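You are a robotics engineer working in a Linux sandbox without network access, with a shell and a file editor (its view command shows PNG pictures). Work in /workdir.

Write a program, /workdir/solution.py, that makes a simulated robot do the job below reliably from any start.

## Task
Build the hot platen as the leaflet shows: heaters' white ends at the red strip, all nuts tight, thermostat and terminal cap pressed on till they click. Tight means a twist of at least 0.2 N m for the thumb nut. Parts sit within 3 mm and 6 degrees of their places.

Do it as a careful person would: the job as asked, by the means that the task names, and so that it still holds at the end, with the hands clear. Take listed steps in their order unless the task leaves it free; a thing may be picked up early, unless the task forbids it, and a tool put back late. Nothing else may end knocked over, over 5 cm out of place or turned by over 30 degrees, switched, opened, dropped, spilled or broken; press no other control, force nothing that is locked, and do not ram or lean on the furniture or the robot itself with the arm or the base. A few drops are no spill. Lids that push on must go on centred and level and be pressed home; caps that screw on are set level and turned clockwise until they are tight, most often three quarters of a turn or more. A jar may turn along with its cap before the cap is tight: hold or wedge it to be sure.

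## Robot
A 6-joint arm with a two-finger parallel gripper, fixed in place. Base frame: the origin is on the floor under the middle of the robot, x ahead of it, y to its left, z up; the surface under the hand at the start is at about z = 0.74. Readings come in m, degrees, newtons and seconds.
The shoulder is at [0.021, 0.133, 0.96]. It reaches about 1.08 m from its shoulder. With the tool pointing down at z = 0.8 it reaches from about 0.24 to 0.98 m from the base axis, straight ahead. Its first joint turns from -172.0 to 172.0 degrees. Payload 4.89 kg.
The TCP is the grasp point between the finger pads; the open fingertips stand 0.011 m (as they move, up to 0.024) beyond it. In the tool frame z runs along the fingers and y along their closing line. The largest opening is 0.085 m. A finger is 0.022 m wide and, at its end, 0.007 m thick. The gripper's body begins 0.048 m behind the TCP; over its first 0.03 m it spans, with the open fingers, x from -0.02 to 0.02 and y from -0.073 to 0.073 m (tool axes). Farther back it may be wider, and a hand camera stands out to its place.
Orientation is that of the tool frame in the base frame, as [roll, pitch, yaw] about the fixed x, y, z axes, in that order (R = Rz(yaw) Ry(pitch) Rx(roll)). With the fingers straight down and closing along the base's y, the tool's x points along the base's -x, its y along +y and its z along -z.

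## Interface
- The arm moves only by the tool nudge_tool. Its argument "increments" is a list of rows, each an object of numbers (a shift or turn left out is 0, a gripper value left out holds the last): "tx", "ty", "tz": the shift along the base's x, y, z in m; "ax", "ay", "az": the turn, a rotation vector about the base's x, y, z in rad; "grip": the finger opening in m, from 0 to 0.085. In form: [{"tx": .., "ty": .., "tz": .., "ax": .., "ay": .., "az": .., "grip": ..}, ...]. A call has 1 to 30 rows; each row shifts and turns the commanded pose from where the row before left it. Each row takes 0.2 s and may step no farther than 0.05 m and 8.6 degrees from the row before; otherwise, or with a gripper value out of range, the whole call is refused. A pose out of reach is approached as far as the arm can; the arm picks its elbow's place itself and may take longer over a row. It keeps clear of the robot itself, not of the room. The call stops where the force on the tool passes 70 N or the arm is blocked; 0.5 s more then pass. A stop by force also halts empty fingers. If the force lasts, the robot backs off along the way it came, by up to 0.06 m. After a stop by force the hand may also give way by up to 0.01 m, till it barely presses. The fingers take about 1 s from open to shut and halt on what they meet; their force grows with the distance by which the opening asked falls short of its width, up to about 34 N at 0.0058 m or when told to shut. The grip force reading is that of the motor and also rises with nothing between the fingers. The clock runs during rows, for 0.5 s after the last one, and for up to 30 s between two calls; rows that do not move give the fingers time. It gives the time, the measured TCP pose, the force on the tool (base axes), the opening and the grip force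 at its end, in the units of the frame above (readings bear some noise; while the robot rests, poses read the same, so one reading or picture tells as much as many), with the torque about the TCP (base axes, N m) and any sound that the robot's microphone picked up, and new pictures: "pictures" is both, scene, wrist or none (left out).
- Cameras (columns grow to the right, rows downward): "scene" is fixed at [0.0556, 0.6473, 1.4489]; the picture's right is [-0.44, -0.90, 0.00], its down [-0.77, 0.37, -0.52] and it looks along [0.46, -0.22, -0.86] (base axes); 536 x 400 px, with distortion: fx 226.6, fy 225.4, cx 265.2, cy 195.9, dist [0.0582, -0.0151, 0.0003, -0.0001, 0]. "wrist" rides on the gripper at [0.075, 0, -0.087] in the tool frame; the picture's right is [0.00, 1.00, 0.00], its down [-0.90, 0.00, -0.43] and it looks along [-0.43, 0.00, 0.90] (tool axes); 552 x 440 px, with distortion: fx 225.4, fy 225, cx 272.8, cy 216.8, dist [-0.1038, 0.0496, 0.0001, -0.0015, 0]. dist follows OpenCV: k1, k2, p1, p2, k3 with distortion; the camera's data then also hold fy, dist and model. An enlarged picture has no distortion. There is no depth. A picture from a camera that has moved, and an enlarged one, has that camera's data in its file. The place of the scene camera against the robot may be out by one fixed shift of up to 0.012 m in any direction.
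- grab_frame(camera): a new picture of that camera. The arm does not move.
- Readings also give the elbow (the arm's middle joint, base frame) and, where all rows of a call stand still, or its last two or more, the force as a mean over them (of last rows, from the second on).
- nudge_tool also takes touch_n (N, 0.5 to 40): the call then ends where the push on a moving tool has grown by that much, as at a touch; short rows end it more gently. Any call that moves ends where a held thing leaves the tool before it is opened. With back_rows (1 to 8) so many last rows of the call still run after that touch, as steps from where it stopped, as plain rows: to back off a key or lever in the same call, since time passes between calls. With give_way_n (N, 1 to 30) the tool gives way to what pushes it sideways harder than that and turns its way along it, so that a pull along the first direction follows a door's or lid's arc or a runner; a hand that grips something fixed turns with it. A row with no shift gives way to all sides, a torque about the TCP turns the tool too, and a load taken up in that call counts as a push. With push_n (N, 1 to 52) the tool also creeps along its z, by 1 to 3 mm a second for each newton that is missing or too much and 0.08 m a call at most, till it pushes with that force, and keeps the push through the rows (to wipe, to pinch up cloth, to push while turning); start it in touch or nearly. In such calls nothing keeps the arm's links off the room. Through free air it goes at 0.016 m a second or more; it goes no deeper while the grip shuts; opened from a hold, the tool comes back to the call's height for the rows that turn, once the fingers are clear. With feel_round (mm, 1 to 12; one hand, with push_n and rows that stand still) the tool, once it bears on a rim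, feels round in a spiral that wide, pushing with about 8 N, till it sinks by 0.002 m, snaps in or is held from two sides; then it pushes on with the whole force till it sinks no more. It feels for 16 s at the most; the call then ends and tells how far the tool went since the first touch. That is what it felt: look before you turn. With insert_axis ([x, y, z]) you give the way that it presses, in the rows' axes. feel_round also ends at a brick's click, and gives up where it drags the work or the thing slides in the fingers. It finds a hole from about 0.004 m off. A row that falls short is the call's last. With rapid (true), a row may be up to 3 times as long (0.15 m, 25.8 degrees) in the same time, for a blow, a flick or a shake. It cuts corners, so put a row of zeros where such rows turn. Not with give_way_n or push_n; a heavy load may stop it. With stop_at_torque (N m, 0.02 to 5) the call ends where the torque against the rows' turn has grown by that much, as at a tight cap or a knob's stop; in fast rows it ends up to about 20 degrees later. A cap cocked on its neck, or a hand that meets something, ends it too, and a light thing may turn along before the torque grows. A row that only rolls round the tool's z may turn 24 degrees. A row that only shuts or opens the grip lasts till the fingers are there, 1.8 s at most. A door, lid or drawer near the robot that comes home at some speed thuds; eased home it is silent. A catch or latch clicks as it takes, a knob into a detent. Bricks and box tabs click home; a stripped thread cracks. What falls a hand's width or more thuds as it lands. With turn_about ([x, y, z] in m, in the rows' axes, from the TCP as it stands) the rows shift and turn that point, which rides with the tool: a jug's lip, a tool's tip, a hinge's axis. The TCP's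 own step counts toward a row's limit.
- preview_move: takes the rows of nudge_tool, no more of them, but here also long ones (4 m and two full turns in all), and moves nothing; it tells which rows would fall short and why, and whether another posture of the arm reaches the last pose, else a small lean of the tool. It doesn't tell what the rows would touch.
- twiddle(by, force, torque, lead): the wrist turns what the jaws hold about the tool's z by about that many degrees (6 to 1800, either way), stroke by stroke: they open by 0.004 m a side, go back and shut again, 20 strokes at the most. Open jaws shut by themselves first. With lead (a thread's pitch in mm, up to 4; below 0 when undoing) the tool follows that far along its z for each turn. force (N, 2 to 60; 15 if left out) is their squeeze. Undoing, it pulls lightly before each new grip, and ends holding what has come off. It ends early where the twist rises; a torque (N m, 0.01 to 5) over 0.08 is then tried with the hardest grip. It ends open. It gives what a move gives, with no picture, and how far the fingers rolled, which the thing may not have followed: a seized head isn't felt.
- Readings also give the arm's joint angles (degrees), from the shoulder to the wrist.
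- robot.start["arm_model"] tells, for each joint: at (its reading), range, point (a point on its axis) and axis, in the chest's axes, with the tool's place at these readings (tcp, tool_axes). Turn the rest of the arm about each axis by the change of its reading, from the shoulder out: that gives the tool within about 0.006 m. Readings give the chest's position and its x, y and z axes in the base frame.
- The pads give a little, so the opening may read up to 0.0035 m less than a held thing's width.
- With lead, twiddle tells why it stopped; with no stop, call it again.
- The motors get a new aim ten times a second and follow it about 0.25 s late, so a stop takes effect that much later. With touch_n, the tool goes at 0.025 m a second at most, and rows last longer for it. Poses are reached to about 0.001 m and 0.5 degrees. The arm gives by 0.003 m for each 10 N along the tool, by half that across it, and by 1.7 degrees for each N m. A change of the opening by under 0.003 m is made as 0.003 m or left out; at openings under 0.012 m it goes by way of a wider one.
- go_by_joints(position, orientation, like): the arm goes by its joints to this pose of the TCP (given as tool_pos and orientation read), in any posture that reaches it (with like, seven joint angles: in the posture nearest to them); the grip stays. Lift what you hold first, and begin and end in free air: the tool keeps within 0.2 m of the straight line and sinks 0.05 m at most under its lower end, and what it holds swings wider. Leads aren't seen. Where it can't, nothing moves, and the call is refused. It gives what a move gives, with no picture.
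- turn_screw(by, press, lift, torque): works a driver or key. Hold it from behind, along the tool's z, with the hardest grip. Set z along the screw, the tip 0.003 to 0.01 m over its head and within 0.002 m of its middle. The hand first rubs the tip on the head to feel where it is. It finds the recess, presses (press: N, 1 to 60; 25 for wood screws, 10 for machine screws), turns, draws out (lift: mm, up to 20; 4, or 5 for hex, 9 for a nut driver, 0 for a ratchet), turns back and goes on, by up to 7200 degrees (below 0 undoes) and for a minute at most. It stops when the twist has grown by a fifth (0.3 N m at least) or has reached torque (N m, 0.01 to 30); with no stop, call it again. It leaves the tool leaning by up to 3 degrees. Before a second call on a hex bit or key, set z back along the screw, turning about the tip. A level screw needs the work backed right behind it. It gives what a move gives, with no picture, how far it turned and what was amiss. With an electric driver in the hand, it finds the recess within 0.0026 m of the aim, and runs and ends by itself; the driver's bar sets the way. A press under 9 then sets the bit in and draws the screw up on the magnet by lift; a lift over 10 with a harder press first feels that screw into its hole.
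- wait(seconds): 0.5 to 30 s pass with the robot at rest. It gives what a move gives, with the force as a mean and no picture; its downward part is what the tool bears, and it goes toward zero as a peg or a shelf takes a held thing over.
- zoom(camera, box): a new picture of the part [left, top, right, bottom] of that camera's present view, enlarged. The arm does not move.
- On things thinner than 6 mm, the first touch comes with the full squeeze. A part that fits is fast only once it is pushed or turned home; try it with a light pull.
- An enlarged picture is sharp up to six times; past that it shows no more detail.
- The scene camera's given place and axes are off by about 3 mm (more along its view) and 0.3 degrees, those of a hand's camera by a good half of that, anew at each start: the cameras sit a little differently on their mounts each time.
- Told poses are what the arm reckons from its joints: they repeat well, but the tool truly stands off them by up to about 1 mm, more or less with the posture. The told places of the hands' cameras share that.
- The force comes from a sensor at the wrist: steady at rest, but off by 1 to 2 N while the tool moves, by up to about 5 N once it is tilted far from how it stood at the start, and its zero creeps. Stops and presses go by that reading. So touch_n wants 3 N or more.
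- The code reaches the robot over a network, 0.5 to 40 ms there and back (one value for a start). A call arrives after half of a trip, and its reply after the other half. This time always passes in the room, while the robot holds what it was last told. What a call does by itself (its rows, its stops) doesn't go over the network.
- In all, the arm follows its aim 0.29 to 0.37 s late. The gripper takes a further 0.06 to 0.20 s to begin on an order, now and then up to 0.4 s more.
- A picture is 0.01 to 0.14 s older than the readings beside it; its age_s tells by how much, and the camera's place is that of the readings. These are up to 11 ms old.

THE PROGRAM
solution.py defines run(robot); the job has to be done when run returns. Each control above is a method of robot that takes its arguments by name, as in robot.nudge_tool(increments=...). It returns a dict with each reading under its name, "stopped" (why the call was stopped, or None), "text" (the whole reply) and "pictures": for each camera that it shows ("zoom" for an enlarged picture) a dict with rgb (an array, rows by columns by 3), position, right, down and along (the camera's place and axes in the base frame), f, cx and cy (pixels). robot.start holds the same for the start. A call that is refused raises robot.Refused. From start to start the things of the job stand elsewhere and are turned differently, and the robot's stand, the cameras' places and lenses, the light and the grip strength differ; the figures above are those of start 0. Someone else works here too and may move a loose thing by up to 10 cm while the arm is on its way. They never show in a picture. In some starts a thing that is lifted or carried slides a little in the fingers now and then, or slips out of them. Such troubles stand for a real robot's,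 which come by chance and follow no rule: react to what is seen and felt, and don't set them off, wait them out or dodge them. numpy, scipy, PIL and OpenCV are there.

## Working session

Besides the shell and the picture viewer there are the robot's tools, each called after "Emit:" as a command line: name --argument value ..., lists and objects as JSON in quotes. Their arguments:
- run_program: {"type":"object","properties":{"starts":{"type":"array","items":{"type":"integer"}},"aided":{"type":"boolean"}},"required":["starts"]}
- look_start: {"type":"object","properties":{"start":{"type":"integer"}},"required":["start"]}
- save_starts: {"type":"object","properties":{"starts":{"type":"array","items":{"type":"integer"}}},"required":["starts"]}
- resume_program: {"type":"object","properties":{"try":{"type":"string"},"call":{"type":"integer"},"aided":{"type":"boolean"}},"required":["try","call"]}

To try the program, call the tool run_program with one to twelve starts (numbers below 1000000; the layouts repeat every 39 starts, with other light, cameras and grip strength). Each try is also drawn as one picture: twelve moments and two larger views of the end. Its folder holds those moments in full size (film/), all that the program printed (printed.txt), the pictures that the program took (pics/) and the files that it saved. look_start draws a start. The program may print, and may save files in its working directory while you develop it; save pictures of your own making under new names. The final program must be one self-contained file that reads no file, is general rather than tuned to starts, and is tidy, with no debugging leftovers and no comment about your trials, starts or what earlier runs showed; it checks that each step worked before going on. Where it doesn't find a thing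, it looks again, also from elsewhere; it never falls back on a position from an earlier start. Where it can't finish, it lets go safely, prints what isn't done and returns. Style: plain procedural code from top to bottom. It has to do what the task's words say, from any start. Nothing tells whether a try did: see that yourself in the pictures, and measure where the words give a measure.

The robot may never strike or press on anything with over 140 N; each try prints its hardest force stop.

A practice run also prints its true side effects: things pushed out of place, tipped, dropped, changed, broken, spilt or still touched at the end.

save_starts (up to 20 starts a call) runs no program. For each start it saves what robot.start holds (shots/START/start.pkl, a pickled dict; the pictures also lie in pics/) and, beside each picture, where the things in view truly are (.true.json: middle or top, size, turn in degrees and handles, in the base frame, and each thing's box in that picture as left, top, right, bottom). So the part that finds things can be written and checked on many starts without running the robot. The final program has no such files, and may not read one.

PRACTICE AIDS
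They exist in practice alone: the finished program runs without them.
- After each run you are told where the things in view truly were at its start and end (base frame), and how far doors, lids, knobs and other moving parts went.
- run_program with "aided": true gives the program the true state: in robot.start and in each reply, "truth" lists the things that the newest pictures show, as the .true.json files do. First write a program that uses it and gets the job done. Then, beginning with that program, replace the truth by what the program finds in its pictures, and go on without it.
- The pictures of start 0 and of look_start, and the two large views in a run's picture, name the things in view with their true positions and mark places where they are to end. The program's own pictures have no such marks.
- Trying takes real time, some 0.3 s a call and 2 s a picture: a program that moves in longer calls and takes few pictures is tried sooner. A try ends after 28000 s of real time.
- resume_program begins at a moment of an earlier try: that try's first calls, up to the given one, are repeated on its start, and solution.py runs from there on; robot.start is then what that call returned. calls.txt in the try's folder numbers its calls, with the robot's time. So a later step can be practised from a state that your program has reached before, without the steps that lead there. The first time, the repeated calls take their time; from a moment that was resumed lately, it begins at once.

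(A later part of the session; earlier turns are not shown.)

```bash
cd /workdir && cat src/a_*.py src/b_*.py
```

```text
"""Builds the hot platen: heaters, thermostat, sensor, bars, blocks, spacers, cover, nuts, cap."""
from itertools import product

import cv2
import numpy as np
from scipy import ndimage
from scipy.spatial.transform import Rotation

MM = 0.001
TABLE = 0.74
UP = np.array([0.0, 0.0, 1.0])
STATE = {}


# ---------------------------------------------------------------- poses (4 x 4 matrices)

def pose(position=(0, 0, 0), turn=None):
    matrix = np.eye(4)
    matrix[:3, 3] = position
    if turn is not None:
        matrix[:3, :3] = turn
    return matrix


def spin(axis, degrees):
    return Rotation.from_euler(axis, degrees, degrees=True).as_matrix()


def twist(six):
    """The pose of a shift (first three) and a rotation vector (last three)."""
    return pose(six[:3], cv2.Rodrigues(np.array(six[3:6], float))[0])


def inverse(matrix):
    return pose(-matrix[:3, :3].T @ matrix[:3, 3], matrix[:3, :3].T)


def carry(matrix, points):
    return np.asarray(points, float) @ matrix[:3, :3].T + matrix[:3, 3]


def shifted(matrix, shift):
    return pose(matrix[:3, 3] + shift, matrix[:3, :3])


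def heading(vector):
    return np.degrees(np.arctan2(vector[1], vector[0]))


def towards(degrees):
    return np.array([np.cos(np.radians(degrees)), np.sin(np.radians(degrees)), 0])


def unit(vector):
    return vector / np.linalg.norm(vector)


def angle_between(a, b):
    return np.degrees(np.arccos(np.clip(unit(a) @ unit(b), -1, 1)))


def apart(a, b):
    """The level distance between two points."""
    return np.linalg.norm((a - b)[:2])


def among(point, others):
    return any(apart(point, other) < 0.015 for other in others)


# ---------------------------------------------------------------- shapes of the parts (given in mm)

def ring(radius, z, x=0, y=0):
    turn = np.linspace(0, 2 * np.pi, 48, endpoint=False)
    return np.stack([x + radius * np.cos(turn), y + radius * np.sin(turn), np.full(48, z)], 1) * MM


def barrel(radius, low, high, fillet=0, x=0, y=0):
    """An upright cylinder whose top edge is rounded."""
    top = [ring(radius - fillet * (1 - np.cos(a)), high - fillet * (1 - np.sin(a)), x, y)
           for a in np.linspace(0, np.pi / 2, 4 if fillet else 1)]
    return np.vstack([ring(radius, low, x, y)] + top)


def cuboid(xs, ys, zs):
    return np.array([(x, y, z) for x in xs for y in ys for z in zs], float) * MM


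def rod(start, end, fillet=1):
    """A length of a heater, along x."""
    return barrel(6.2, start, end, fillet) @ spin("y", 90).T


STANDING, LYING, UPSIDE_DOWN, TOPPLED = (0, 50), (50, 130), (130, 181), (50, 181)
# Weights of red, green and blue by which the inside of a shape is higher than the outside.
BRIGHT, DARK, WARM, LEAFY = (0.7, 0.3, 0), (-0.5, -0.5, 0), (1, 0, -1), (0, 1, -1)
REDDER, GREENER, COOL = (1, -0.5, -0.5), (-0.5, 1, -0.5), (-1, 0.5, 0.5)
# Tints: the logs of red/green and blue/green, less those of the table.
RED, GREEN, TEAL, BRASS, YELLOW = (1.1, -0.17), (-0.5, -0.52), (-0.37, -0.07), (0.37, -0.82), (0.2, -1.1)
STEEL, WHITE, COPPER, PALE_GREEN, WOOD = (0.18, -0.15), (0.15, -0.11), (0.6, -0.6), (0.06, -0.39), (0.35, -0.46)


def shape(points, colour, tilts=(0, 181), beyond=(UP, -99), blur=0.1):
    """A convex outline that shows at these tilts of its part, and beyond a plane (normal, distance).

    Colour None takes any edge; blur is how much wider or narrower the outline may seem.
    """
    return {"points": points, "colour": colour, "tilts": tilts, "beyond": beyond, "blur": blur * MM}


def holed_slab(half_width, top, colour):
    holes = [shape(ring(3.9, top, x=x), tuple(-c for c in colour), STANDING) for x in (-72, 72)]
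    return holes + [shape(cuboid((-80.8, 80.8), (-half_width, half_width), (top,)), colour, STANDING),
                    shape(cuboid((-80.8, 80.8), (half_width,), (0, top)), colour, LYING)]


STUDS = [(-72, 52), (72, -52), (72, 52), (-72, -52)]
SOCKET, POST, TERMINAL = (0, -20), (0, 20), (0, 55)
STRIP = cuboid((-57.6, 57.6), (68.8, 73.8), (16, 23))

# A part's origin is the middle of its foot, with z up. The base's y points to the red strip, the cover's y to its
# terminal. A heater's origin is its middle, and its x points to the white end.
SHAPES = {
    "base": [shape(cuboid((-84.5, 84.5), (-74.7, 74.7), (16,)), BRIGHT), shape(STRIP, REDDER),
             shape(barrel(7.4, 16, 28, 0, *SOCKET), WARM), shape(ring(3.3, 28, *SOCKET), DARK)]
    + [shape(barrel(3, 29, 78, 0.7, x, y), None, beyond=(UP, 32)) for x, y in STUDS],
    "heater": [shape(rod(47, 65), BRIGHT, beyond=((1, 0, 0), 47.5), blur=0.3),
               shape(rod(47, 47, 0), None, beyond=(UP, 2.5)), shape(rod(-64.7, 64.7, 0), STEEL, blur=0.5),
               shape(-rod(47, 65), None, beyond=((-1, 0, 0), 64), blur=0.5)],
    "thermostat": [shape(barrel(8, 7, 18.2, 1.8), REDDER, (0, LYING[1])),
                   shape(barrel(8, 7, 18.2, 1.8), REDDER, UPSIDE_DOWN, (UP, 8)),
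                   shape(barrel(7.7, 0, 7), None, TOPPLED, (-UP, -6.5)), shape(ring(3.2, 0), DARK, UPSIDE_DOWN)],
    "sensor": [shape(barrel(6.5, 11, 29, 1.6), GREENER), shape(barrel(3, 0, 11), None, TOPPLED, (-UP, -10.5))],
    "bar": holed_slab(8.9, 10, WARM),
    "block": holed_slab(18.9, 12, LEAFY),
    "spacer": [shape(ring(8, 14), BRIGHT, STANDING), shape(ring(3.5, 14), DARK, STANDING),
               shape(barrel(8, 0, 14), WARM)],
    "cover": [shape(cuboid((-89.8, 89.8), (-79.9, 79.9), (27,)), BRIGHT), shape(barrel(16.8, 27, 55, 1.9), COOL),
              shape(barrel(6.7, 32, 40, 0.8, *TERMINAL), WARM)] + [shape(ring(3.9, 27, x, y), DARK) for x, y in STUDS],
    "nut": [shape(barrel(12.7, 5, 15), WARM), shape(ring(3.3, 15), DARK, STANDING),
            shape(ring(3.3, 0), DARK, UPSIDE_DOWN), shape(barrel(7, 0, 5), WARM, LYING, (-UP, -4.5))],
    "cap": [shape(barrel(11.9, 0, 18, 2.7), DARK)],
}
ROUND = ("thermostat", "sensor", "spacer", "nut", "cap")
LONG = ("heater", "bar", "block")

# The patch by which a part is spotted: its tint, how far that may be off, its middle, its half length and width.
PATCHES = {
    "base": (RED, 0.55, (0, 71.3, 20), (57, 3)),
    "heater": (STEEL, 0.12, (0, 0, 0), (63, 5)),
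    "thermostat": (RED, 0.55, (0, 0, 13), (7, 7)),
    "sensor": (GREEN, 0.4, (0, 0, 20), (6, 6)),
    "bar": (COPPER, 0.17, (0, 0, 5), (79, 8)),
    "block": (PALE_GREEN, 0.15, (0, 0, 6), (79, 18)),
    "spacer": (WHITE, 0.11, (0, 0, 7), (7, 7)),
    "cover": (TEAL, 0.2, (0, 0, 43), (16, 16)),
    "nut": (BRASS, 0.25, (0, 0, 10), (11, 11)),
    "cap": (WHITE, 0.2, (0, 0, 9), (11, 11)),
}

# What bears out a part and tells its ends apart: tilts, spots, their tint, how far that may be off, the share that shows it.
MARKS = {
    "thermostat": [(STANDING, ring(4, 18), RED, 0.7, 1), (LYING, cuboid((-3, 3), (-3, 3), (2, 3, 4)), STEEL, 0.17, 1),
                   (LYING, cuboid((-3, 3), (-3, 3), (11, 13, 15)), RED, 0.6, 0.7),
                   (UPSIDE_DOWN, ring(8, 13), RED, 0.6, 0.1)],
    "sensor": [(STANDING, np.vstack([ring(radius, 29) for radius in (1, 2.5, 4)]), GREEN, 0.5, 1),
               (TOPPLED, cuboid((0,), (0,), range(2, 9)), STEEL, 0.17, 1)],
}

# Each part's width between the fingers and the height of its grip point.
GRIPS = {"heater": (12.3, 1), "thermostat": (15.8, 13), "sensor": (12.8, 22), "bar": (18, 7), "block": (38, 8),
         "spacer": (15.6, 8), "cover": (34, 40), "nut": (25, 11), "cap": (23.8, 10)}

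# The leaflet's steps in their order, with the seats on the base (x, y, z, turn).
SEATS = {
    "heater": [(x, 0, 22.2, 90) for x in (-17.6, 17.6, -46.8, 46.8)],
    "thermostat": [(*POST, 26, 0)],
    "sensor": [(*SOCKET, 17, 0)],
    "bar": [(0, y, 28.6, 0) for y in (52, -52)],
    "block": [(0, y, 38.8, 0) for y in (52, -52)],
    "spacer": [(x, y, 51, 0) for x, y in STUDS],
    "cover": [(0, 0, 41, 0)],
    "nut": [(x, y, 68, 0) for x, y in STUDS],
    "cap": [(*TERMINAL, 73, 0)],
}
# How far over its seat a part first meets what it goes on to, and below what height it has found its way.
ENTRIES = {"heater": (10, 4.5), "thermostat": (7, 4), "sensor": (11, 5), "bar": (50, 8), "block": (40, 8),
           "spacer": (28, 7), "cover": (13, 5), "nut": (11, 7.8), "cap": (9, 5)}
PEGS = {"spacer": shape(barrel(3, 0, 27, 0.7), None, beyond=(UP, 3)),
        "nut": shape(barrel(3, 0, 10, 0.7), None, beyond=(UP, 2)), "cap": shape(barrel(6.7, 0, 8, 0.8), WARM)}
CLICKING = ("thermostat", "cap")
NUT_TORQUE = 0.3

# What the hand has to keep clear of on the bare base.
BASE_SOLIDS = ([cuboid((-85, 85), (-75, 75), (16,)), ring(7.4, 28, *SOCKET), ring(8, 26, *POST), ring(3, 32, *POST)]
               + [cuboid((-58, 58), (31 * side, 74 * side), (25,)) for side in (-1, 1)]
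               + [ring(6, 79, x, y) for x, y in STUDS])


def width_of(kind):
    return GRIPS[kind][0] * MM


def points_of(kind):
    return np.vstack([s["points"] for s in SHAPES[kind]] + [[(0, 0, 0)]])


def patch_middle(kind):
    return np.array(PATCHES[kind][2]) * MM


def tilt_of(place):
    return angle_between(place[:3, 2], UP)


def finger_reach(opening):
    """How far the fingertips stand beyond the TCP."""
    return np.interp(opening, [0, 0.016, 0.03, 0.04, 0.05, 0.07, 0.085], [24.2, 24.4, 24, 22.9, 21.3, 16.5, 11.1]) * MM


def hand_pieces(opening):
    """Convex pieces that cover the fingers, their links and the gripper's body, in the tool frame."""
    half, tip = opening / 2 / MM, finger_reach(opening) / MM
    pieces = [cuboid((-20, 20), (-45, 45), (-75, -47))]
    for side in (np.array([1, 1, 1]), np.array([1, -1, 1])):
        pieces.append(cuboid((-11, 11), (half + 0.3, half + 7.5), (tip - 38, tip)) * side)
        pieces.append(np.vstack([cuboid((-8, 8), (half + 5, half + 12), (tip - 3,)),
                                 cuboid((-8, 8), (half + 5, half + 17), (tip - 15, tip - 40))]) * side)
        pieces.append(np.vstack([cuboid((-19, 19), (half + 2, half + 19), (tip - 32,)),
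                                 cuboid((-19, 19), (min(half + 2, 8), half + 40), (-47,))]) * side)
    return pieces
```

```bash
cd /workdir && cat src/c_*.py src/d_*.py src/e_*.py
```

```text
# ---------------------------------------------------------------- pictures and model fits

def camera_pose(view):
    return view["told"] @ twist(STATE["mount_error"])


def project(view, points, camera=None):
    local = carry(inverse(camera_pose(view) if camera is None else camera), points)
    return view["centre"] + view["f"] * local[..., :2] / np.maximum(local[..., 2:], 0.005)


def on_level(view, pixels, height):
    """Where the rays through these pixels meet the level plane at that height."""
    camera = camera_pose(view)
    flat = (np.asarray(pixels, float) - view["centre"]) / view["f"]
    rays = np.concatenate([flat, np.ones(flat.shape[:-1] + (1,))], -1) @ camera[:3, :3].T
    return camera[:3, 3] + rays * (height - camera[2, 3]) / np.minimum(rays[..., 2:], -0.05)


def pixels_per_metre(view, point):
    return view["f"] / max(carry(inverse(camera_pose(view)), point)[2], 0.02)


def sample(image, pixels):
    grid = np.asarray(pixels, np.float32).reshape(len(pixels), -1, 2)
    values = cv2.remap(image, grid, None, cv2.INTER_LINEAR, borderMode=cv2.BORDER_REPLICATE)
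    return values.reshape(np.shape(pixels)[:-1] + image.shape[2:])


def in_sight(view, pixels, heights=TABLE):
    """Which pixels lie in the picture and show what is at these heights, with nothing known in front of it."""
    height, width = view["roof"].shape
    u, v = np.round(pixels[..., 0]).astype(int), np.round(pixels[..., 1]).astype(int)
    inside = (u >= 1) & (u < width - 1) & (v >= 1) & (v < height - 1)
    return inside & (view["roof"][np.clip(v, 0, height - 1), np.clip(u, 0, width - 1)] < heights)


def hide_behind(view, solids):
    """The view with all that lies lower than these convex solids hidden where they show."""
    roof = view["roof"].copy()
    for solid in sorted(solids, key=lambda points: points[:, 2].max()):
        hull = cv2.convexHull(np.int32(project(view, solid) + 0.5))
        cv2.fillConvexPoly(roof, hull, solid[:, 2].max() - MM)
        cv2.polylines(roof, [hull], True, solid[:, 2].max() - MM, 3)
    return dict(view, roof=np.maximum(roof, view["roof"]))


def outline(view, place, points):
    """Evenly spread model points on the outline of a convex shape, with the outward normals in the picture."""
    flat = project(view, carry(place, points))
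    order = cv2.convexHull(flat.astype(np.float32), returnPoints=False)[:, 0]
    order = np.append(order, order[0])
    steps = np.diff(flat[order], axis=0)
    lengths = np.maximum(np.linalg.norm(steps, axis=1), 1e-6)
    run = np.append(0, np.cumsum(lengths))
    count = int(np.clip(run[-1] / 3, 24, 120))
    at = (np.arange(count) + 0.5) * run[-1] / count
    side = np.searchsorted(run, at) - 1
    share = ((at - run[side]) / lengths[side])[:, None]
    found = points[order[side]] * (1 - share) + points[order[side + 1]] * share
    normals = steps[side][:, ::-1] * [1, -1] / lengths[side, None]
    return found, normals


def log_colours(image):
    """Logs of red/green, blue/green and green."""
    logs = np.log(image + 8)
    return np.stack([logs[..., 0] - logs[..., 1], logs[..., 2] - logs[..., 1], logs[..., 1]], -1)


def edge_strength(profiles, colour):
    """How much each step along these outward profiles looks like leaving a shape of that colour."""
    def slope(values):
        return ndimage.gaussian_filter1d(values, 1.2, axis=1, order=1, mode="nearest")

    if colour is None:
        return np.linalg.norm(slope(profiles), axis=2)
    if len(colour) == 3:
        return -slope(profiles) @ np.array(colour, float)
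    unlike = np.linalg.norm(log_colours(profiles)[..., :2] - STATE["table_tint"] - colour, axis=2)
    return 60 * slope(np.minimum(unlike / np.linalg.norm(colour), 1.2)) + 0.2 * np.linalg.norm(slope(profiles), axis=2)


def find_edges(view, place, shape, reach):
    """Looks across a shape's outline, reach metres either way, for the edge that the shape should make."""
    points, normals = outline(view, place, shape["points"])
    pixels = project(view, carry(place, points))
    heights = carry(place, points)[:, 2]
    seen = in_sight(view, pixels, heights) & (points @ shape["beyond"][0] > shape["beyond"][1] * MM)
    points, normals, pixels, heights = points[seen], normals[seen], pixels[seen], heights[seen]
    if not len(points):
        return None
    scale = pixels_per_metre(view, carry(place, points.mean(0)))
    half = max(reach * scale, 2.0)
    step = max(half / 8, 0.5)
    offsets = np.arange(-np.ceil(half / step) - 3, np.ceil(half / step) + 4) * step
    across = pixels[:, None] + offsets[None, :, None] * normals[:, None]
    along = normals[:, None, ::-1] * [1, -1]
    profile = sum(sample(view["image"], across + k * along) for k in (-1, 0, 1)) / 3
    strength = edge_strength(profile, shape["colour"]) * max(3.0, 3.0 / step)
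    strength[~in_sight(view, across, heights[:, None])] = 0
    peak = (strength[:, 1:-1] >= strength[:, :-2]) & (strength[:, 1:-1] > strength[:, 2:])
    merit = np.where(peak, np.sqrt(np.maximum(strength[:, 1:-1], 0)), 0) * np.exp(-0.5 * (offsets[1:-1] / half) ** 2)
    best = np.argmax(merit, axis=1) + 1
    rows = np.arange(len(best))
    left, mid, right = strength[rows, best - 1], strength[rows, best], strength[rows, best + 1]
    fine = np.clip(0.5 * (left - right) / np.minimum(left - 2 * mid + right, -1e-6), -1, 1)
    targets = pixels + (offsets[best] + fine * step)[:, None] * normals
    weights = np.where(merit[rows, best - 1] > 0, np.clip((mid - 3) / 10, 0, 1), 0)
    return {"view": view, "points": points, "normals": normals, "targets": targets, "weights": weights, "scale": scale,
            "blur": shape["blur"] * scale}


def edge_errors(edges, place, mount_error):
    """How far each found edge lies from the model's, in pixels."""
    cameras = {id(e["view"]): e["view"]["told"] @ twist(mount_error) for e in edges}
    return np.concatenate([
        np.sum((project(e["view"], carry(place, e["points"]), cameras[id(e["view"])]) - e["targets"]) * e["normals"], 1)
        for e in edges])


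def fit(views, shapes, guess, freedom, reaches=(3, 1.5, 0.7, 0.5), calibrate=False):
    """Moves a model from a guessed pose onto the edges in the pictures.

    freedom gives the likely error of the guess in the model's axes (three shifts in mm, three turns in degrees),
    reaches the width of each round's search in mm. With calibrate, the camera's mount is fitted too.
    Returns the pose and the share of the outlines that the pictures bear out.
    """
    spread = np.maximum(np.r_[np.array(freedom[:3]) * MM, np.radians(freedom[3:])], 1e-7)
    state = np.zeros(6)
    if calibrate:
        spread = np.r_[spread, [3 * MM] * 3, np.radians([0.3] * 3)]
        state = np.r_[state, STATE["mount_error"]]
    shapes = [s for s in shapes if s["tilts"][0] <= tilt_of(guess) < s["tilts"][1]]
    score = 0.0
    for reach in reaches:
        place = guess @ twist(state)
        edges = [find_edges(view, place, shape, reach * MM) for view in views for shape in shapes]
        edges = [e for e in edges if e]
        if not edges:
            return guess, 0.0
        counts = [len(e["weights"]) for e in edges]
        weights = np.concatenate([e["weights"] for e in edges])
        scales = np.repeat([e["scale"] for e in edges], counts)
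        blurs = np.repeat(np.diag([e["blur"] for e in edges]), counts, axis=0)
        slack = np.maximum(0.35 * reach * MM * scales, 0.6)

        def errors_at(x):
            return edge_errors(edges, guess @ twist(x), x[6:] if calibrate else STATE["mount_error"])

        errors = errors_at(state)
        slopes = np.stack([(errors_at(state + 1e-5 * axis) - errors) / 1e-5 for axis in np.eye(len(state))], 1)
        slopes = np.hstack([slopes, blurs])
        unknowns, priors = np.r_[state, np.zeros(len(edges))], np.r_[spread, np.ones(len(edges))] ** -2
        for _ in range(4):
            trust = weights / (1 + (errors / slack) ** 2) ** 2 / (2 * slack) ** 2
            normal = slopes.T @ (slopes * trust[:, None]) + np.diag(priors)
            unknowns = unknowns - np.linalg.solve(normal, slopes.T @ (trust * errors) + unknowns * priors)
            state = unknowns[:len(spread)]
            errors = errors_at(state) + blurs @ unknowns[len(spread):]
        if calibrate:
            STATE["mount_error"] = state[6:].copy()
        score = np.sum(weights * (np.abs(errors) < np.maximum(0.4 * MM * scales, 0.9))) / max(len(weights), 30)
    return guess @ twist(state), score


def told_pose(picture):
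    axes = np.stack([picture["right"], picture["down"], picture["along"]], 1)
    return pose(picture["position"], Rotation.from_matrix(axes).as_matrix())


def make_view(picture):
    return {"told": told_pose(picture), "f": picture["f"], "centre": np.array([picture["cx"], picture["cy"]]),
            "image": picture["rgb"].astype(np.float32), "roof": np.zeros(picture["rgb"].shape[:2], np.float32)}


def make_wrist_view(picture, opening):
    """A view that also holds the tool's pose and knows where the hand is in the way."""
    view = make_view(picture)
    view["tool"] = view["told"] @ inverse(STATE["mount"])
    for piece in hand_pieces(opening):
        cv2.fillConvexPoly(view["roof"], cv2.convexHull(np.int32(project(view, carry(view["tool"], piece)))), np.inf)
    return view
# ---------------------------------------------------------------- spotting parts

CELL = 0.002


def bluest_colour(view):
    colours = log_colours(cv2.blur(view["image"], (5, 5)))[view["roof"] == 0]
    blue = colours[:, 1] - colours[:, 0]
    return np.median(colours[(blue > np.percentile(blue, 75)) & (colours[:, 2] > np.log(60))], axis=0)


def top_view(view, point, half=0.2, level=0.008):
    """The picture laid on a plane that high over the table round a point, in colours against the table's."""
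    steps = np.arange(-half, half, CELL)
    spots = np.stack(np.meshgrid(point[0] + steps, point[1] + steps, [TABLE + level]), -1)[:, :, 0]
    pixels = project(view, spots)
    smooth = cv2.GaussianBlur(view["image"], (0, 0), 0.4 * CELL * pixels_per_metre(view, point))
    colours = log_colours(sample(smooth, pixels))
    tint = colours[..., :2] - STATE["table_tint"]
    seen = in_sight(view, pixels)
    bare = seen & (np.linalg.norm(tint, axis=2) < 0.09)
    shade = colours[..., 2] - np.median(colours[..., 2][bare if bare.sum() > 200 else ...])
    return {"view": view, "middle": point, "spots": spots, "tint": tint, "shade": shade, "seen": seen,
            "bare": bare & (shade > -0.6)}


def likeness(tints, tint, tolerance):
    return np.clip(2.5 - 2 * np.linalg.norm(tints - tint, axis=-1) / tolerance, 0, 1)


def stencil(half_length, half_width, angle, gap, band):
    """An even weight over the cells that lie between gap and gap + band outside a patch (mm, degrees)."""
    size = int((half_length + half_width / 3 + gap + band) * MM / CELL) + 1
    x, y = np.meshgrid(*[np.arange(-size, size + 1) * CELL / MM] * 2)
    along, across = np.abs(np.tensordot(spin("z", -angle)[:2, :2], [x, y], 1))
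    outside = np.maximum(along - half_length, across - half_width)
    if half_length == half_width:
        outside = np.hypot(x, y) - half_width
    cells = ((outside > gap) & (outside <= gap + band)).astype(np.float32)
    return cells / cells.sum()


def colour_match(top, kind):
    """How well each cell of a top view has a part's colour, and how much of that is owed to the platen."""
    matching = likeness(top["tint"], *PATCHES[kind][:2]) * top["seen"]
    known = np.zeros_like(top["seen"])
    if kind == "cap":
        matching *= np.clip(-4 * top["shade"] - 1.6, 0, 1)
    if kind == "heater":
        # On the plate, steel shows only by being darker.
        plate = covered_by(top, carry(STATE["base"], points_of("base"))) & (matching > 0)
        if plate.any():
            matching[plate] *= np.clip(6 * (np.percentile(top["shade"][plate], 80) - top["shade"][plate]) - 1, 0, 1)
    if kind == "thermostat":
        known = covered_by(top, carry(STATE["base"], STRIP), 1)
    for other, seat in STATE["placed"]:
        if other == kind and kind in LONG:
            known |= covered_by(top, carry(seat_pose(seat), points_of(kind)), 0)
    return np.float32(matching), np.float32(matching * known)


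def patches(top, kind):
    """Places in a top view whose colour and size are a part's, the best first: (strength, spot, heading)."""
    size = PATCHES[kind][3]
    matching, known = colour_match(top, kind)
    angles = [0] if size[0] == size[1] else np.arange(0, 180, 4)
    answers = []
    for angle in angles:
        inside, around = (cv2.filter2D(cells, -1, stencil(*size, angle, *band), borderType=cv2.BORDER_CONSTANT)
                          for cells, band in ((matching - 0.7 * known, (-20, 20)), (matching - known, (5, 7))))
        answers.append(inside - 1.5 * around)
    best, turns = np.max(answers, axis=0), np.argmax(answers, axis=0)
    found = []
    while best.max() > 0.3 and len(found) < 6:
        cell = np.unravel_index(np.argmax(best), best.shape)
        spot, angle = top["spots"][cell], angles[turns[cell]]
        local = np.abs((top["spots"] - spot) @ spin("z", angle)) / MM
        near = (local[..., 0] < 1.3 * size[0] + 4) & (local[..., 1] < size[1] + 6)
        if len(angles) == 1:
            spot = np.average(top["spots"][near], axis=0, weights=(matching - 0.9 * known)[near])
        found.append((best[cell], spot, angle))
        best[near] = 0
    if kind == "thermostat":
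        # Upside down it shows nothing but its steel foot, and looks like a spacer.
        found += [(strength / 3, spot, 0) for strength, spot, _ in patches(top, "spacer") if not over_platen(spot)]
    return found


def bare_share(top, spot, kind):
    """How much of a spot's surroundings is bare table; next to none round a drawing on the leaflet."""
    distance = np.linalg.norm(top["spots"] - spot, axis=2)
    inner, outer = (0.02, 0.04) if kind in ROUND else (0.04, 0.13)
    around = (distance > inner) & (distance < outer) & top["seen"]
    return np.sum(top["bare"] & around) / max(around.sum(), 1)


def cover_heading(view, knob):
    """The heading of the cover's x, told by its brass terminal and the yellow sign opposite."""
    smooth = cv2.blur(view["image"], (3, 3))
    support = 0
    for tint, radii, depth in ((BRASS, (49, 55, 61), -6), (YELLOW, (-42, -50, -58), -16)):
        pixels = project(view, np.stack([ring(radius, depth) for radius in radii]) + knob)
        tints = log_colours(sample(smooth, pixels))[..., :2] - STATE["table_tint"]
        support += np.sum(likeness(tints, tint, 0.22) * in_sight(view, pixels), axis=0)
    return heading(ring(1, 0)[np.argmax(ndimage.gaussian_filter1d(support, 1, mode="wrap"))]) - 90


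def covered_by(top, points, margin=2):
    """The cells of a top view in which the solid with these corner points shows."""
    cells = np.zeros(top["seen"].shape, np.uint8)
    corner = top["spots"][0, 0]
    shadow = on_level(top["view"], project(top["view"], points), corner[2])
    cv2.fillConvexPoly(cells, cv2.convexHull(np.int32((shadow - corner)[:, :2] / CELL + 0.5)), 1)
    return top["seen"] & (cv2.dilate(cells, None, iterations=margin) > 0)


def lowest(kind, place):
    return carry(place, points_of(kind))[:, 2].min() - TABLE


def white_end(views, place):
    """How much brighter a heater is at the end that should be white than anywhere along the rest of it."""
    lengths = np.arange(-60, 62, 3)
    spots = np.stack([cuboid((x,), range(-4, 5, 2), (2,)) for x in lengths])
    steps = []
    for view in views:
        pixels = project(view, carry(place, spots))
        levels = log_colours(sample(view["image"], pixels))[..., 2].mean(1)
        white, steel = (levels[in_sight(view, pixels).all(1) & part] for part in (lengths > 50, lengths < 43))
        if len(white) > 1 and len(steel) > 8:
            steps.append(np.median(white) - np.percentile(steel, 90))
    return np.clip(np.mean(steps or [0.25]), -0.3, 0.45)


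def marks_score(views, kind, place):
    """About zero if a part is that way round, and about -0.3 if the marks on its ends do not show."""
    if kind == "heater":
        return white_end(views, place) - 0.3
    score = 0
    for tilts, spots, tint, tolerance, share in MARKS.get(kind, ()):
        if not tilts[0] <= tilt_of(place) < tilts[1]:
            continue
        shown = [(view, project(view, carry(place, spots))) for view in views]
        colours = np.vstack([sample(view["image"], pixels)[in_sight(view, pixels)] for view, pixels in shown])
        if not len(colours):
            return -0.1
        tints = log_colours(colours)[:, :2] - STATE["table_tint"]
        uneven = 1 - np.mean(likeness(tints, np.median(tints, axis=0), 0.25)) if tilts == STANDING else 0
        score += min(0.3 * (np.mean(likeness(tints, tint, tolerance)) / share - 1) - uneven, 0)
    return max(score, -0.3)


def resting_turns(kind, angle):
    """The ways in which a part can rest when its patch has that heading, the usual ones first."""
    turns = [spin("z", angle)]
    if kind in ("base", "heater"):
        turns += [spin("z", angle + more) for more in (180, -2.5, 2.5, 177.5, 182.5)]
    if kind in LONG:
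        turns += [turn @ spin("y", slope) for turn in turns[:2] for slope in (-8, 8, -18, 18)]
    if kind in ("bar", "block"):
        turns.append(spin("xz", [90, angle]))
    if kind == "cover":
        turns += [spin("zyz", [angle - way, slope, way]) for slope in (15, 30) for way in range(0, 360, 45)]
    if kind in ROUND:
        turns += [spin("yz", [90, lie]) for lie in range(0, 180 if kind == "spacer" else 360, 20)]
        turns += [spin("x", 180)] * (kind != "spacer")
    return turns


def identify(views, kind, middle, angle):
    """Tries the ways in which a part can rest with its patch at middle. Returns the best pose and its score."""
    def attempt(guess):
        tilt = tilt_of(guess)
        if kind in ROUND:
            freedom = (4, 4, 4, 15, 6, 0) if LYING[0] < tilt < LYING[1] else (4, 4, 4, 1, 1, 0)
        else:
            freedom = (4, 4, 4, 6 if tilt > 2 and kind != "heater" else 1, 6 if tilt > 2 or kind == "heater" else 1, 4)
        reaches = {"cover": (12, 8, 5), "base": (9, 6), "block": (9, 6), "bar": (7, 5)}.get(kind, ())
        place, score = fit(views, SHAPES[kind], guess, freedom, reaches + (4, 2.5, 1.5, 0.7))
        sunk = len(views) > 1 and lowest(kind, place) < -4 * MM
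        return place, 0.0 if sunk else score + marks_score(views, kind, place)

    def merit(result):
        return result[1] - 0.1 * (tilt_of(result[0]) > STANDING[1]) - 0.05 * (tilt_of(result[0]) > 4)

    turns = resting_turns(kind, cover_heading(views[0], middle) if kind == "cover" else angle)
    # A heater's white end is no part of its patch on the bright plate.
    centres = [patch_middle(kind)] + [np.array([-0.009, 0, 0])] * (kind == "heater" and bool(over_platen(middle)))
    results = []
    for centre, turn in product(centres, turns):
        results.append(attempt(pose(middle - turn @ centre, turn)))
        if len(results) == 1 + (kind in ("base", "heater")) and max(map(merit, results)) > 0.8:
            return max(results, key=merit)
    results += [attempt(place) for place, _ in sorted(results, key=merit)[-3:]]
    return max(results, key=merit)
```

```bash
cd /workdir && cat src/f_*.py src/g_*.py
```

```text
# ---------------------------------------------------------------- the arm and the hand's camera

def take_in(reply):
    """Keeps the readings of a reply and hands it on."""
    STATE["tool"] = pose(reply["tool_pos"], spin("xyz", reply["orientation"]))
    STATE["opening"], STATE["lift"] = reply["gripper_width"], reply["force"][2]
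    STATE["clicked"] |= any(sound in str(reply.get("heard")) for sound in ("snap", "click"))
    return reply


def call(name, **arguments):
    """Runs a control that ends where it likes. Returns why it stopped."""
    reply = take_in(getattr(STATE["robot"], name)(**arguments))
    STATE["aim"] = STATE["tool"]
    return reply["stopped"] or ""


def radius_of(point):
    return np.linalg.norm((point - STATE["shoulder"])[:2])


def bearing_of(point):
    return heading(point - STATE["shoulder"])


def wrist_for(position, down):
    """For a TCP and its z: the way from the first wrist joint to the second, that joint's height, the spare reach."""
    wrist = position - 0.242 * down - STATE["shoulder"]
    plane = spin("z", heading(wrist) - np.degrees(np.arcsin(min(0.1333 / np.linalg.norm(wrist[:2]), 1))))
    outward = unit(np.cross(down, plane[:, 1]))
    first = wrist - 0.0997 * outward
    return outward, first[2] + STATE["shoulder"][2], 0.817 - np.linalg.norm((first @ plane)[[0, 2]])


def last_joint(tool):
    outward = wrist_for(tool[:3, 3], tool[:3, 2])[0]
    return np.degrees(np.arctan2(np.cross(tool[:3, 0], outward) @ tool[:3, 2], -outward @ tool[:3, 0]))


def with_last_joint(position, down, degrees):
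    outward = wrist_for(position, down)[0]
    x = np.sin(np.radians(degrees)) * np.cross(outward, down) - np.cos(np.radians(degrees)) * outward
    return pose(position, np.stack([x, np.cross(down, x), down], 1))


def within_reach(tool):
    _, height, spare = wrist_for(tool[:3, 3], tool[:3, 2])
    return spare > 0.009 and height > TABLE + 0.11 and abs(last_joint(tool)) < 166


def drawn_in(tool):
    """The pose itself, or drawn towards the robot till the arm reaches it."""
    while wrist_for(tool[:3, 3], tool[:3, 2])[2] < 0.004 and radius_of(tool[:3, 3]) > 0.5:
        tool = shifted(tool, -0.003 * towards(bearing_of(tool[:3, 3])))
    return tool


def route(start, end):
    """The goals that lead to end without winding the last joint past its stop."""
    first, last = last_joint(start), last_joint(end)
    count = int(abs(last - first) // 60) + 1
    between = [(start * (1 - share) + end * share, first + (last - first) * share)
               for share in np.arange(1, count) / count]
    return [drawn_in(with_last_joint(mix[:3, 3], unit(mix[:3, 2]), joint)) for mix, joint in between] + [end]


def difference(start, end):
    """The shift and the turn, in the base's axes, that lead from one pose to another."""
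    return np.r_[end[:3, 3] - start[:3, 3], Rotation.from_matrix(end[:3, :3] @ start[:3, :3].T).as_rotvec()]


def alike(a, b, distance, degrees):
    change = np.abs(difference(a, b))
    return change[:3].max() < distance and np.degrees(change[3:].max()) < degrees


def changed(tool, change):
    return pose(tool[:3, 3] + change[:3], twist(change)[:3, :3] @ tool[:3, :3])


def rows_between(start, end, step):
    change = difference(start, end)
    count = int(max(np.linalg.norm(change[:3]) / step, np.degrees(np.linalg.norm(change[3:])) / 8.4)) + 1
    return [dict(zip(("tx", "ty", "tz", "ax", "ay", "az"), map(float, change / count))) for _ in range(count)]


def move(*goals, step=0.045, grip=None, **options):
    """Goes through the goals in straight lines. Returns why it stopped early, or an empty text."""
    rows, start = [], STATE["aim"]
    for goal in goals:
        for end in route(start, goal):
            rows += rows_between(start, end, step)
            start = end
    if grip is not None:
        rows[min(3, len(rows) - 1)]["grip"] = float(grip)
    rows += [{}] * (0 if options else 2)
    for first in range(0, len(rows), 30):
        stopped = call("nudge_tool", increments=rows[first:first + 30], **options)
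        if stopped:
            return stopped
    miss = difference(goals[-1], STATE["tool"])
    if np.linalg.norm(miss[:3]) > 4 * MM:
        return "fell short"
    STATE["aim"] = changed(goals[-1], 0.3 * miss)
    return ""


def rise(height, **options):
    return move(drawn_in(shifted(STATE["aim"], height * UP)), step=0.02, **options)


def travel(goal, grip=None):
    """Goes to a goal by a height at which the hand and what it holds clear the platen, and warily down from there."""
    ends = STATE["aim"], goal
    hanging = np.vstack([STATE["load"], cuboid((-11, 11), (-50, 50), (25,))])
    height = TABLE + (0.092 if free_seats("cover") else 0.108) - min(np.min(hanging @ end[2, :3]) for end in ends)
    goals = [drawn_in(shifted(end, max(height - end[2, 3], 0) * UP)) for end in ends]
    if goal[2, 3] > height - 0.008:
        return move(*goals, drawn_in(goal), grip=grip)
    return move(*goals, grip=grip) or move(drawn_in(goal), step=0.005, touch_n=12) or move(drawn_in(goal))


def settle(goal, points):
    """Corrects the arm's small misses till these points of the tool stand where the goal wants them."""
    for _ in range(4):
        if np.abs(carry(goal, points) - carry(STATE["tool"], points))[:, :2].max() < 0.3 * MM:
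            return
        aim = changed(STATE["aim"], 0.6 * difference(STATE["tool"], goal))
        if move(shifted(aim, 0.003 * UP), aim):
            return


def push(newtons, **options):
    """Pushes straight down with that force, and eases off again."""
    resting = STATE["lift"]
    call("nudge_tool", increments=[{}] * (3 if newtons < 10 else 6), push_n=newtons, insert_axis=[0, 0, -1], **options)
    for _ in range(4):
        if STATE["lift"] - resting < 2.5:
            return
        call("nudge_tool", increments=[{"tz": 0.4 * MM * (STATE["lift"] - resting)}])


def set_grip(opening):
    take_in(STATE["robot"].nudge_tool(increments=[{"grip": float(opening)}]))


def tool_turn(yaw, lean=0):
    """Fingers down with the camera looking towards yaw; lean tips the fingers that way."""
    return spin("yz", [-lean, yaw]) @ np.diag([-1.0, 1.0, -1.0])


def lens_pixels(points):
    """Where points show in the wrist camera's whole picture."""
    lens = STATE["lens"]
    local = carry(inverse(STATE["tool"] @ STATE["mount"] @ twist(STATE["mount_error"])), points)
    flat = np.clip(local[:, :2] / np.maximum(local[:, 2:], 0.005), -1.5, 1.5)
    squared = np.sum(flat ** 2, 1, keepdims=True)
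    bent = flat * (1 + lens["dist"][0] * squared + lens["dist"][1] * squared ** 2)
    return bent * lens["f"] + [lens["cx"], lens["cy"]]


def look(points, margin):
    """A picture by the wrist camera, enlarged to these points and a margin round them."""
    size = np.array(STATE["lens"]["rgb"].shape[1::-1], float)
    corners = (np.reshape(points, (-1, 1, 3)) + cuboid(*[(-1, 1)] * 3) / MM * margin).reshape(-1, 3)
    pixels = np.clip(lens_pixels(corners), 0, size)
    span = size * np.clip(np.max(np.ptp(pixels, axis=0) / size), 1 / 6, 1)
    low = np.clip((pixels.min(0) + pixels.max(0) - span) / 2, 0, size - span)
    reply = STATE["robot"].zoom(camera="wrist", box=[int(round(edge)) for edge in (*low, *(low + span))])
    view = make_wrist_view(reply["pictures"]["zoom"], STATE["opening"])
    STATE["tool"] = view["tool"]
    return view


# ---------------------------------------------------------------- looking for the base and the parts

def table_bearings(picture):
    """The bearings between which the fixed camera sees the blue table within reach."""
    view = make_view(picture)
    colours = log_colours(cv2.GaussianBlur(view["image"], (0, 0), 1.5))
    spots = on_level(view, np.stack(np.meshgrid(*map(np.arange, colours.shape[1::-1])), -1), TABLE) - STATE["shoulder"]
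    radius = np.hypot(spots[..., 0], spots[..., 1])
    blue = colours[..., 1] - colours[..., 0]
    table = ndimage.binary_opening((radius > 0.5) & (radius < 1.1) & (blue > np.median(blue) + 0.15))
    if not table.any():
        return bearing_of(STATE["tool"][:3, 3]) + np.array([-50, 50])
    labels = ndimage.label(table)[0]
    sizes = np.bincount(labels.ravel(), table.ravel())
    tint = np.median(colours[labels == np.argmax(sizes)], axis=0)[:2]
    table &= (sizes[labels] > 0.15 * sizes.max()) & (np.linalg.norm(colours[..., :2] - tint, axis=2) < 0.07)
    return np.percentile(heading(spots[table].T), [1, 99])


def stand_over(point, height=0.31, aside=0, across=None):
    """Puts the camera that high over a point, short of the leaflet, and aside (across that heading, if given)."""
    bearing = bearing_of(point)
    yaw = bearing + (90 if last_joint(STATE["tool"]) < 0 else -90)
    to_platen = STATE["base"][:3, 3] - point if aside and not free_seats("cover") else UP
    if 0.08 < np.linalg.norm(to_platen) < 0.135 and towards(yaw) @ to_platen < -0.02:
        yaw += 180
    way = towards(yaw if across is None else across + 90)
    way *= -np.sign(way @ (towards(yaw) + towards(bearing)))
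    eye = STATE["shoulder"] + min(radius_of(point), 0.78) * towards(bearing) + aside * way
    eye[2] = TABLE + height
    tip = np.clip(np.degrees(np.arctan2(radius_of(point) - radius_of(eye), height)) - 25, 0, 35)
    turn = spin("zyz", [-bearing, -tip, bearing]) @ tool_turn(yaw, -10)
    travel(pose(eye - turn @ STATE["mount"][:3, 3], turn), grip=None if len(STATE["load"]) else 0.085)


def overview(point):
    stand_over(point)
    return look(carry(pose(point, spin("z", bearing_of(point))), cuboid((-190, 190), (-160, 160), (0,))), 0)


def survey(radii, spare):
    """Takes pictures of the whole table, along arcs of these radii that end spare degrees beyond its ends."""
    low, high = STATE["bearings"] + [-spare, spare]
    bearings = np.linspace(low, high, int((high - low) / 14) + 2)
    points, views = [], []
    for radius in radii:
        if abs(bearing_of(STATE["tool"][:3, 3]) - bearings[0]) > abs(high - low) / 2:
            bearings = bearings[::-1]
        for bearing in bearings:
            points.append(STATE["shoulder"] * [1, 1, 0] + radius * towards(bearing) + TABLE * UP)
            views.append(overview(points[-1]))
    STATE.setdefault("table_tint", np.median([bluest_colour(view)[:2] for view in views], axis=0))
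    STATE["survey"] = [top_view(view, point, 0.26) for view, point in zip(views, points)]


def on_base(seat):
    return pose(np.array(seat[:3]) * MM, spin("z", seat[3]))


def seat_pose(seat):
    return STATE["base"] @ on_base(seat)


def free_seats(kind):
    return [seat for seat in SEATS[kind] if (kind, seat) not in STATE["placed"]]


def over_platen(points):
    local = np.abs(carry(inverse(STATE["base"]), points))
    return (local[..., 0] < 0.095) & (local[..., 1] < 0.085)


def patch_point(top, spot, kind):
    """Follows the ray to a patch in a top view till it meets the platen or the table."""
    view = top["view"]
    pixel = project(view, spot)
    lift = max(patch_middle(kind)[2], 0.012)
    if kind != "base":
        ground = ground_round(spot)
        for height in np.arange(0.1, 0, -0.002):
            point = on_level(view, pixel, TABLE + height + (lift if kind == "cover" else 0.008))
            if heights_at(ground, point[None])[0, 0] >= height:
                return point
    return on_level(view, pixel, TABLE + lift)


def built_in(kind, top, spot):
    """Whether a patch belongs to the base or to a part that is already in its seat."""
    if kind == "base":
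        return False
    own = [carry(seat_pose(seat), patch_middle(other)) for other, seat in STATE["placed"] if other == kind]
    if kind == "nut":
        own.append(carry(STATE["base"], np.array((*TERMINAL, 77)) * MM))
    view = top["view"]
    return any(apart(on_level(view, project(view, spot), point[2]), point) < 0.01 for point in own)


def in_a_seat(kind, place):
    """Whether a measured pose is that of a part which has been placed already."""
    offsets = [inverse(seat_pose(seat)) @ place for other, seat in STATE["placed"] if other == kind]
    return any(np.all(np.abs(offset[:3, 3]) < [0.03 if kind in LONG else 0.005, 0.004, 0.005])
               and (kind in ROUND or abs(offset[1, 0]) < 0.05) for offset in offsets)


def sightings(tops, kind):
    """The loose parts of a kind in these top views, the likeliest first: (middle, heading)."""
    marks = [(*patch, top) for top in tops for patch in patches(top, kind)]
    found = []
    for strength, spot, angle, top in sorted(marks, key=lambda mark: -mark[0])[:24]:
        middle = patch_point(top, spot, kind)
        if among(middle, STATE["rejected"] + [other for _, other, _ in found]) or built_in(kind, top, spot):
            continue
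        if bare_share(top, spot, kind) > 0.2 or (kind != "base" and over_platen(middle)):
            score = identify([top["view"]], kind, middle, angle)[1] + 0.3 * strength
            if score > 0.56:
                found.append((score, middle, angle))
    return [sighting[1:] for sighting in sorted(found, key=lambda sighting: -sighting[0])]


def crossing(rays):
    """The point nearest to some lines, each given by two points."""
    across = [np.eye(3) - np.outer(unit(b - a), unit(b - a)) for a, b in rays]
    return np.linalg.solve(sum(across), sum(m @ a for m, (a, _) in zip(across, rays)))


def laid_flat(kind, place):
    """Takes the small errors out of the measured pose of a thing that rests on the table."""
    if kind == "heater" or abs(lowest(kind, place)) > 5 * MM:
        return place
    if tilt_of(place) < (8 if kind in ROUND else 3):
        return pose([*place[:2, 3], TABLE], spin("z", heading(place[:3, 0])))
    return shifted(place, -lowest(kind, place) * UP) if kind in ROUND else place


def inspect(kind, point):
    """Looks for a part at and round a point, and measures it from two sides. Returns its pose and the top views."""
    for last in (False, True):
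        wide = top_view(overview(point), point)
        seen = sorted(sightings([wide], kind), key=lambda sighting: apart(sighting[0], point))
        if last or not seen or apart(seen[0][0], point) < 0.04:
            break
        point = seen[0][0]
    STATE["leads"] += [middle for middle, _ in seen[1:] if not among(middle, STATE["leads"])]
    for middle, angle in seen[:2]:
        stand_over(middle, 0.225, 0.08, angle if kind in LONG else None)
        ends = [middle + side * PATCHES[kind][3][0] * MM * towards(angle) for side in (-1, 1)]
        close = top_view(look(ends, {"base": 0.14, "cover": 0.11}.get(kind, 0.035)), point)
        eyes = [camera_pose(top["view"])[:3, 3] for top in (wide, close)]
        guesses = [crossing([(eyes[0], middle), (eyes[1], spot)]) for _, spot, _ in patches(close, kind)]
        guesses = sorted((g for g in guesses if np.linalg.norm(g - middle) < (0.03 if kind in ROUND else 0.06)),
                         key=lambda g: np.linalg.norm(g - middle))
        views = [wide["view"], close["view"]]
        place, score = max((identify(views, kind, guess, angle) for guess in guesses[:1] + [middle]),
                           key=lambda result: result[1])
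        borne_out = fit(views[1:], SHAPES[kind], place, np.zeros(6), (0.7,))[1] > 0.35
        if score > 0.52 and borne_out and marks_score(views, kind, place) > -0.2 and not in_a_seat(kind, place):
            return laid_flat(kind, place), [wide, close]
        STATE["rejected"].append(middle)
    return None


def list_leads(kind):
    """Starts afresh with the places where the last survey shows parts of a kind."""
    STATE["rejected"] = []
    STATE["leads"] = [middle for middle, _ in sightings(STATE["survey"], kind)]


def search(kind):
    """Finds a loose part: where it was last seen, else on the platen, else by looking over the table again."""
    for radii, spare in (((0.6, 0.92), -3), ((0.48, 0.75, 1.0), 10), (None, None)):
        if kind != "base":
            STATE["leads"].append(STATE["base"][:3, 3])
        for _ in range(12):
            found = STATE["leads"] and inspect(kind, STATE["leads"].pop(0))
            if found:
                return found
        if radii:
            survey(radii, spare)
            list_leads(kind)
    return None


def calibrate():
    """Looks at the base from four sides, and fits its pose together with the camera's mount."""
    middle = carry(STATE["base"], [0, 0, 0.03])
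    views = []
    for yaw, lean in ((90, 0), (0, -20), (0, 20), (-90, 0))[::1 if last_joint(STATE["tool"]) < 0 else -1]:
        turn = tool_turn(bearing_of(middle) + yaw, lean)
        sight = turn @ STATE["mount"][:3, :3] @ spin("x", 10)[:, 2]
        travel(pose(middle - 0.25 * sight - turn @ STATE["mount"][:3, 3], turn))
        views.append(look(carry(STATE["base"], points_of("base")), 0.008))
    reaches = (7, 5, 3, 2, 1, 0.7, 0.5)
    STATE["base"], score = fit(views, SHAPES["base"], STATE["base"], (5, 5, 1.5, 0, 0, 3), reaches, calibrate=True)
    return score > 0.45


def find_base():
    for _ in range(3):
        STATE["mount_error"] = np.zeros(6)
        list_leads("base")
        found = search("base")
        if not found:
            return False
        STATE["base"] = pose([*found[0][:2, 3], TABLE], spin("z", heading(found[0][:3, 0])))
        if calibrate():
            return True
    return False


def platen_shapes():
    """The outlines by which the platen shows as it is now."""
    marks = ("thermostat", "sensor") if free_seats("cover") else ("cover",)
    shapes = [dict(s, points=carry(on_base(seat), s["points"]))
              for kind, seat in STATE["placed"] if kind in marks for s in SHAPES[kind]]
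    return shapes + SHAPES["base"] * len(free_seats("cover"))


def fit_platen(view, guess):
    """Fits the platen from a guess that may be a little or some way off. Returns its pose and the score."""
    solids = [carry(guess @ on_base(seat), points_of(kind))
              for kind, seat in STATE["placed"] if kind in ("bar", "block", "spacer", "nut")]
    view = hide_behind(view, solids + [carry(view["tool"], STATE["load"])] * (len(STATE["load"]) > 0))
    best = guess, 0.0
    for freedom, reaches in (((1, 1, 0, 0, 0, 0.5), (1.5, 1)), ((4, 4, 0, 0, 0, 2), (4, 2.5, 1.5)),
                             ((10, 10, 0, 0, 0, 6), (14, 10, 6, 4, 2, 1))):
        if best[1] < 0.75:
            result = fit([view], platen_shapes(), guess, freedom, reaches + (0.7, 0.5))
            best = max(best, result, key=lambda fitted: fitted[1])
    return best


def track_base():
    """Measures the platen afresh from where the hand is, since it slides easily. Tells whether it was there."""
    view = look(carry(STATE["base"], np.vstack([s["points"] for s in platen_shapes()])), 0.004)
    place, score = fit_platen(view, STATE["base"])
    if score > 0.45:
        STATE["base"] = place
    return score > 0.45


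def recover_base():
    """Finds the platen again wherever it has been moved, by the big part that lies on top or by its red strip."""
    big = [(kind, seat) for kind, seat in STATE["placed"] if kind in ("bar", "block", "cover")]
    kind, last = ([("base", (0, 0, 0, 0))] + big)[-1]
    before = STATE["base"]
    stand_over(before[:3, 3])
    view = look(before[:3, 3], 0.25)
    level = last[2] * MM + patch_middle(kind)[2]
    guesses = [before]
    for _, spot, angle in patches(top_view(view, before[:3, 3], 0.26, level), kind):
        place = identify([view], kind, spot, angle)[0]
        for seat, turn in product(SEATS.get(kind, [last]), (0, 180)):
            guess = place @ pose(turn=spin("z", turn)) @ inverse(on_base(seat))
            if angle_between(guess[:3, 0], before[:3, 0]) < 70:
                guesses.append(pose([*guess[:2, 3], before[2, 3]], spin("z", heading(guess[:3, 0]))))
    place, score = max((fit_platen(view, guess) for guess in guesses), key=lambda result: result[1])
    if score > 0.45:
        STATE["base"] = place
    return score > 0.45
```

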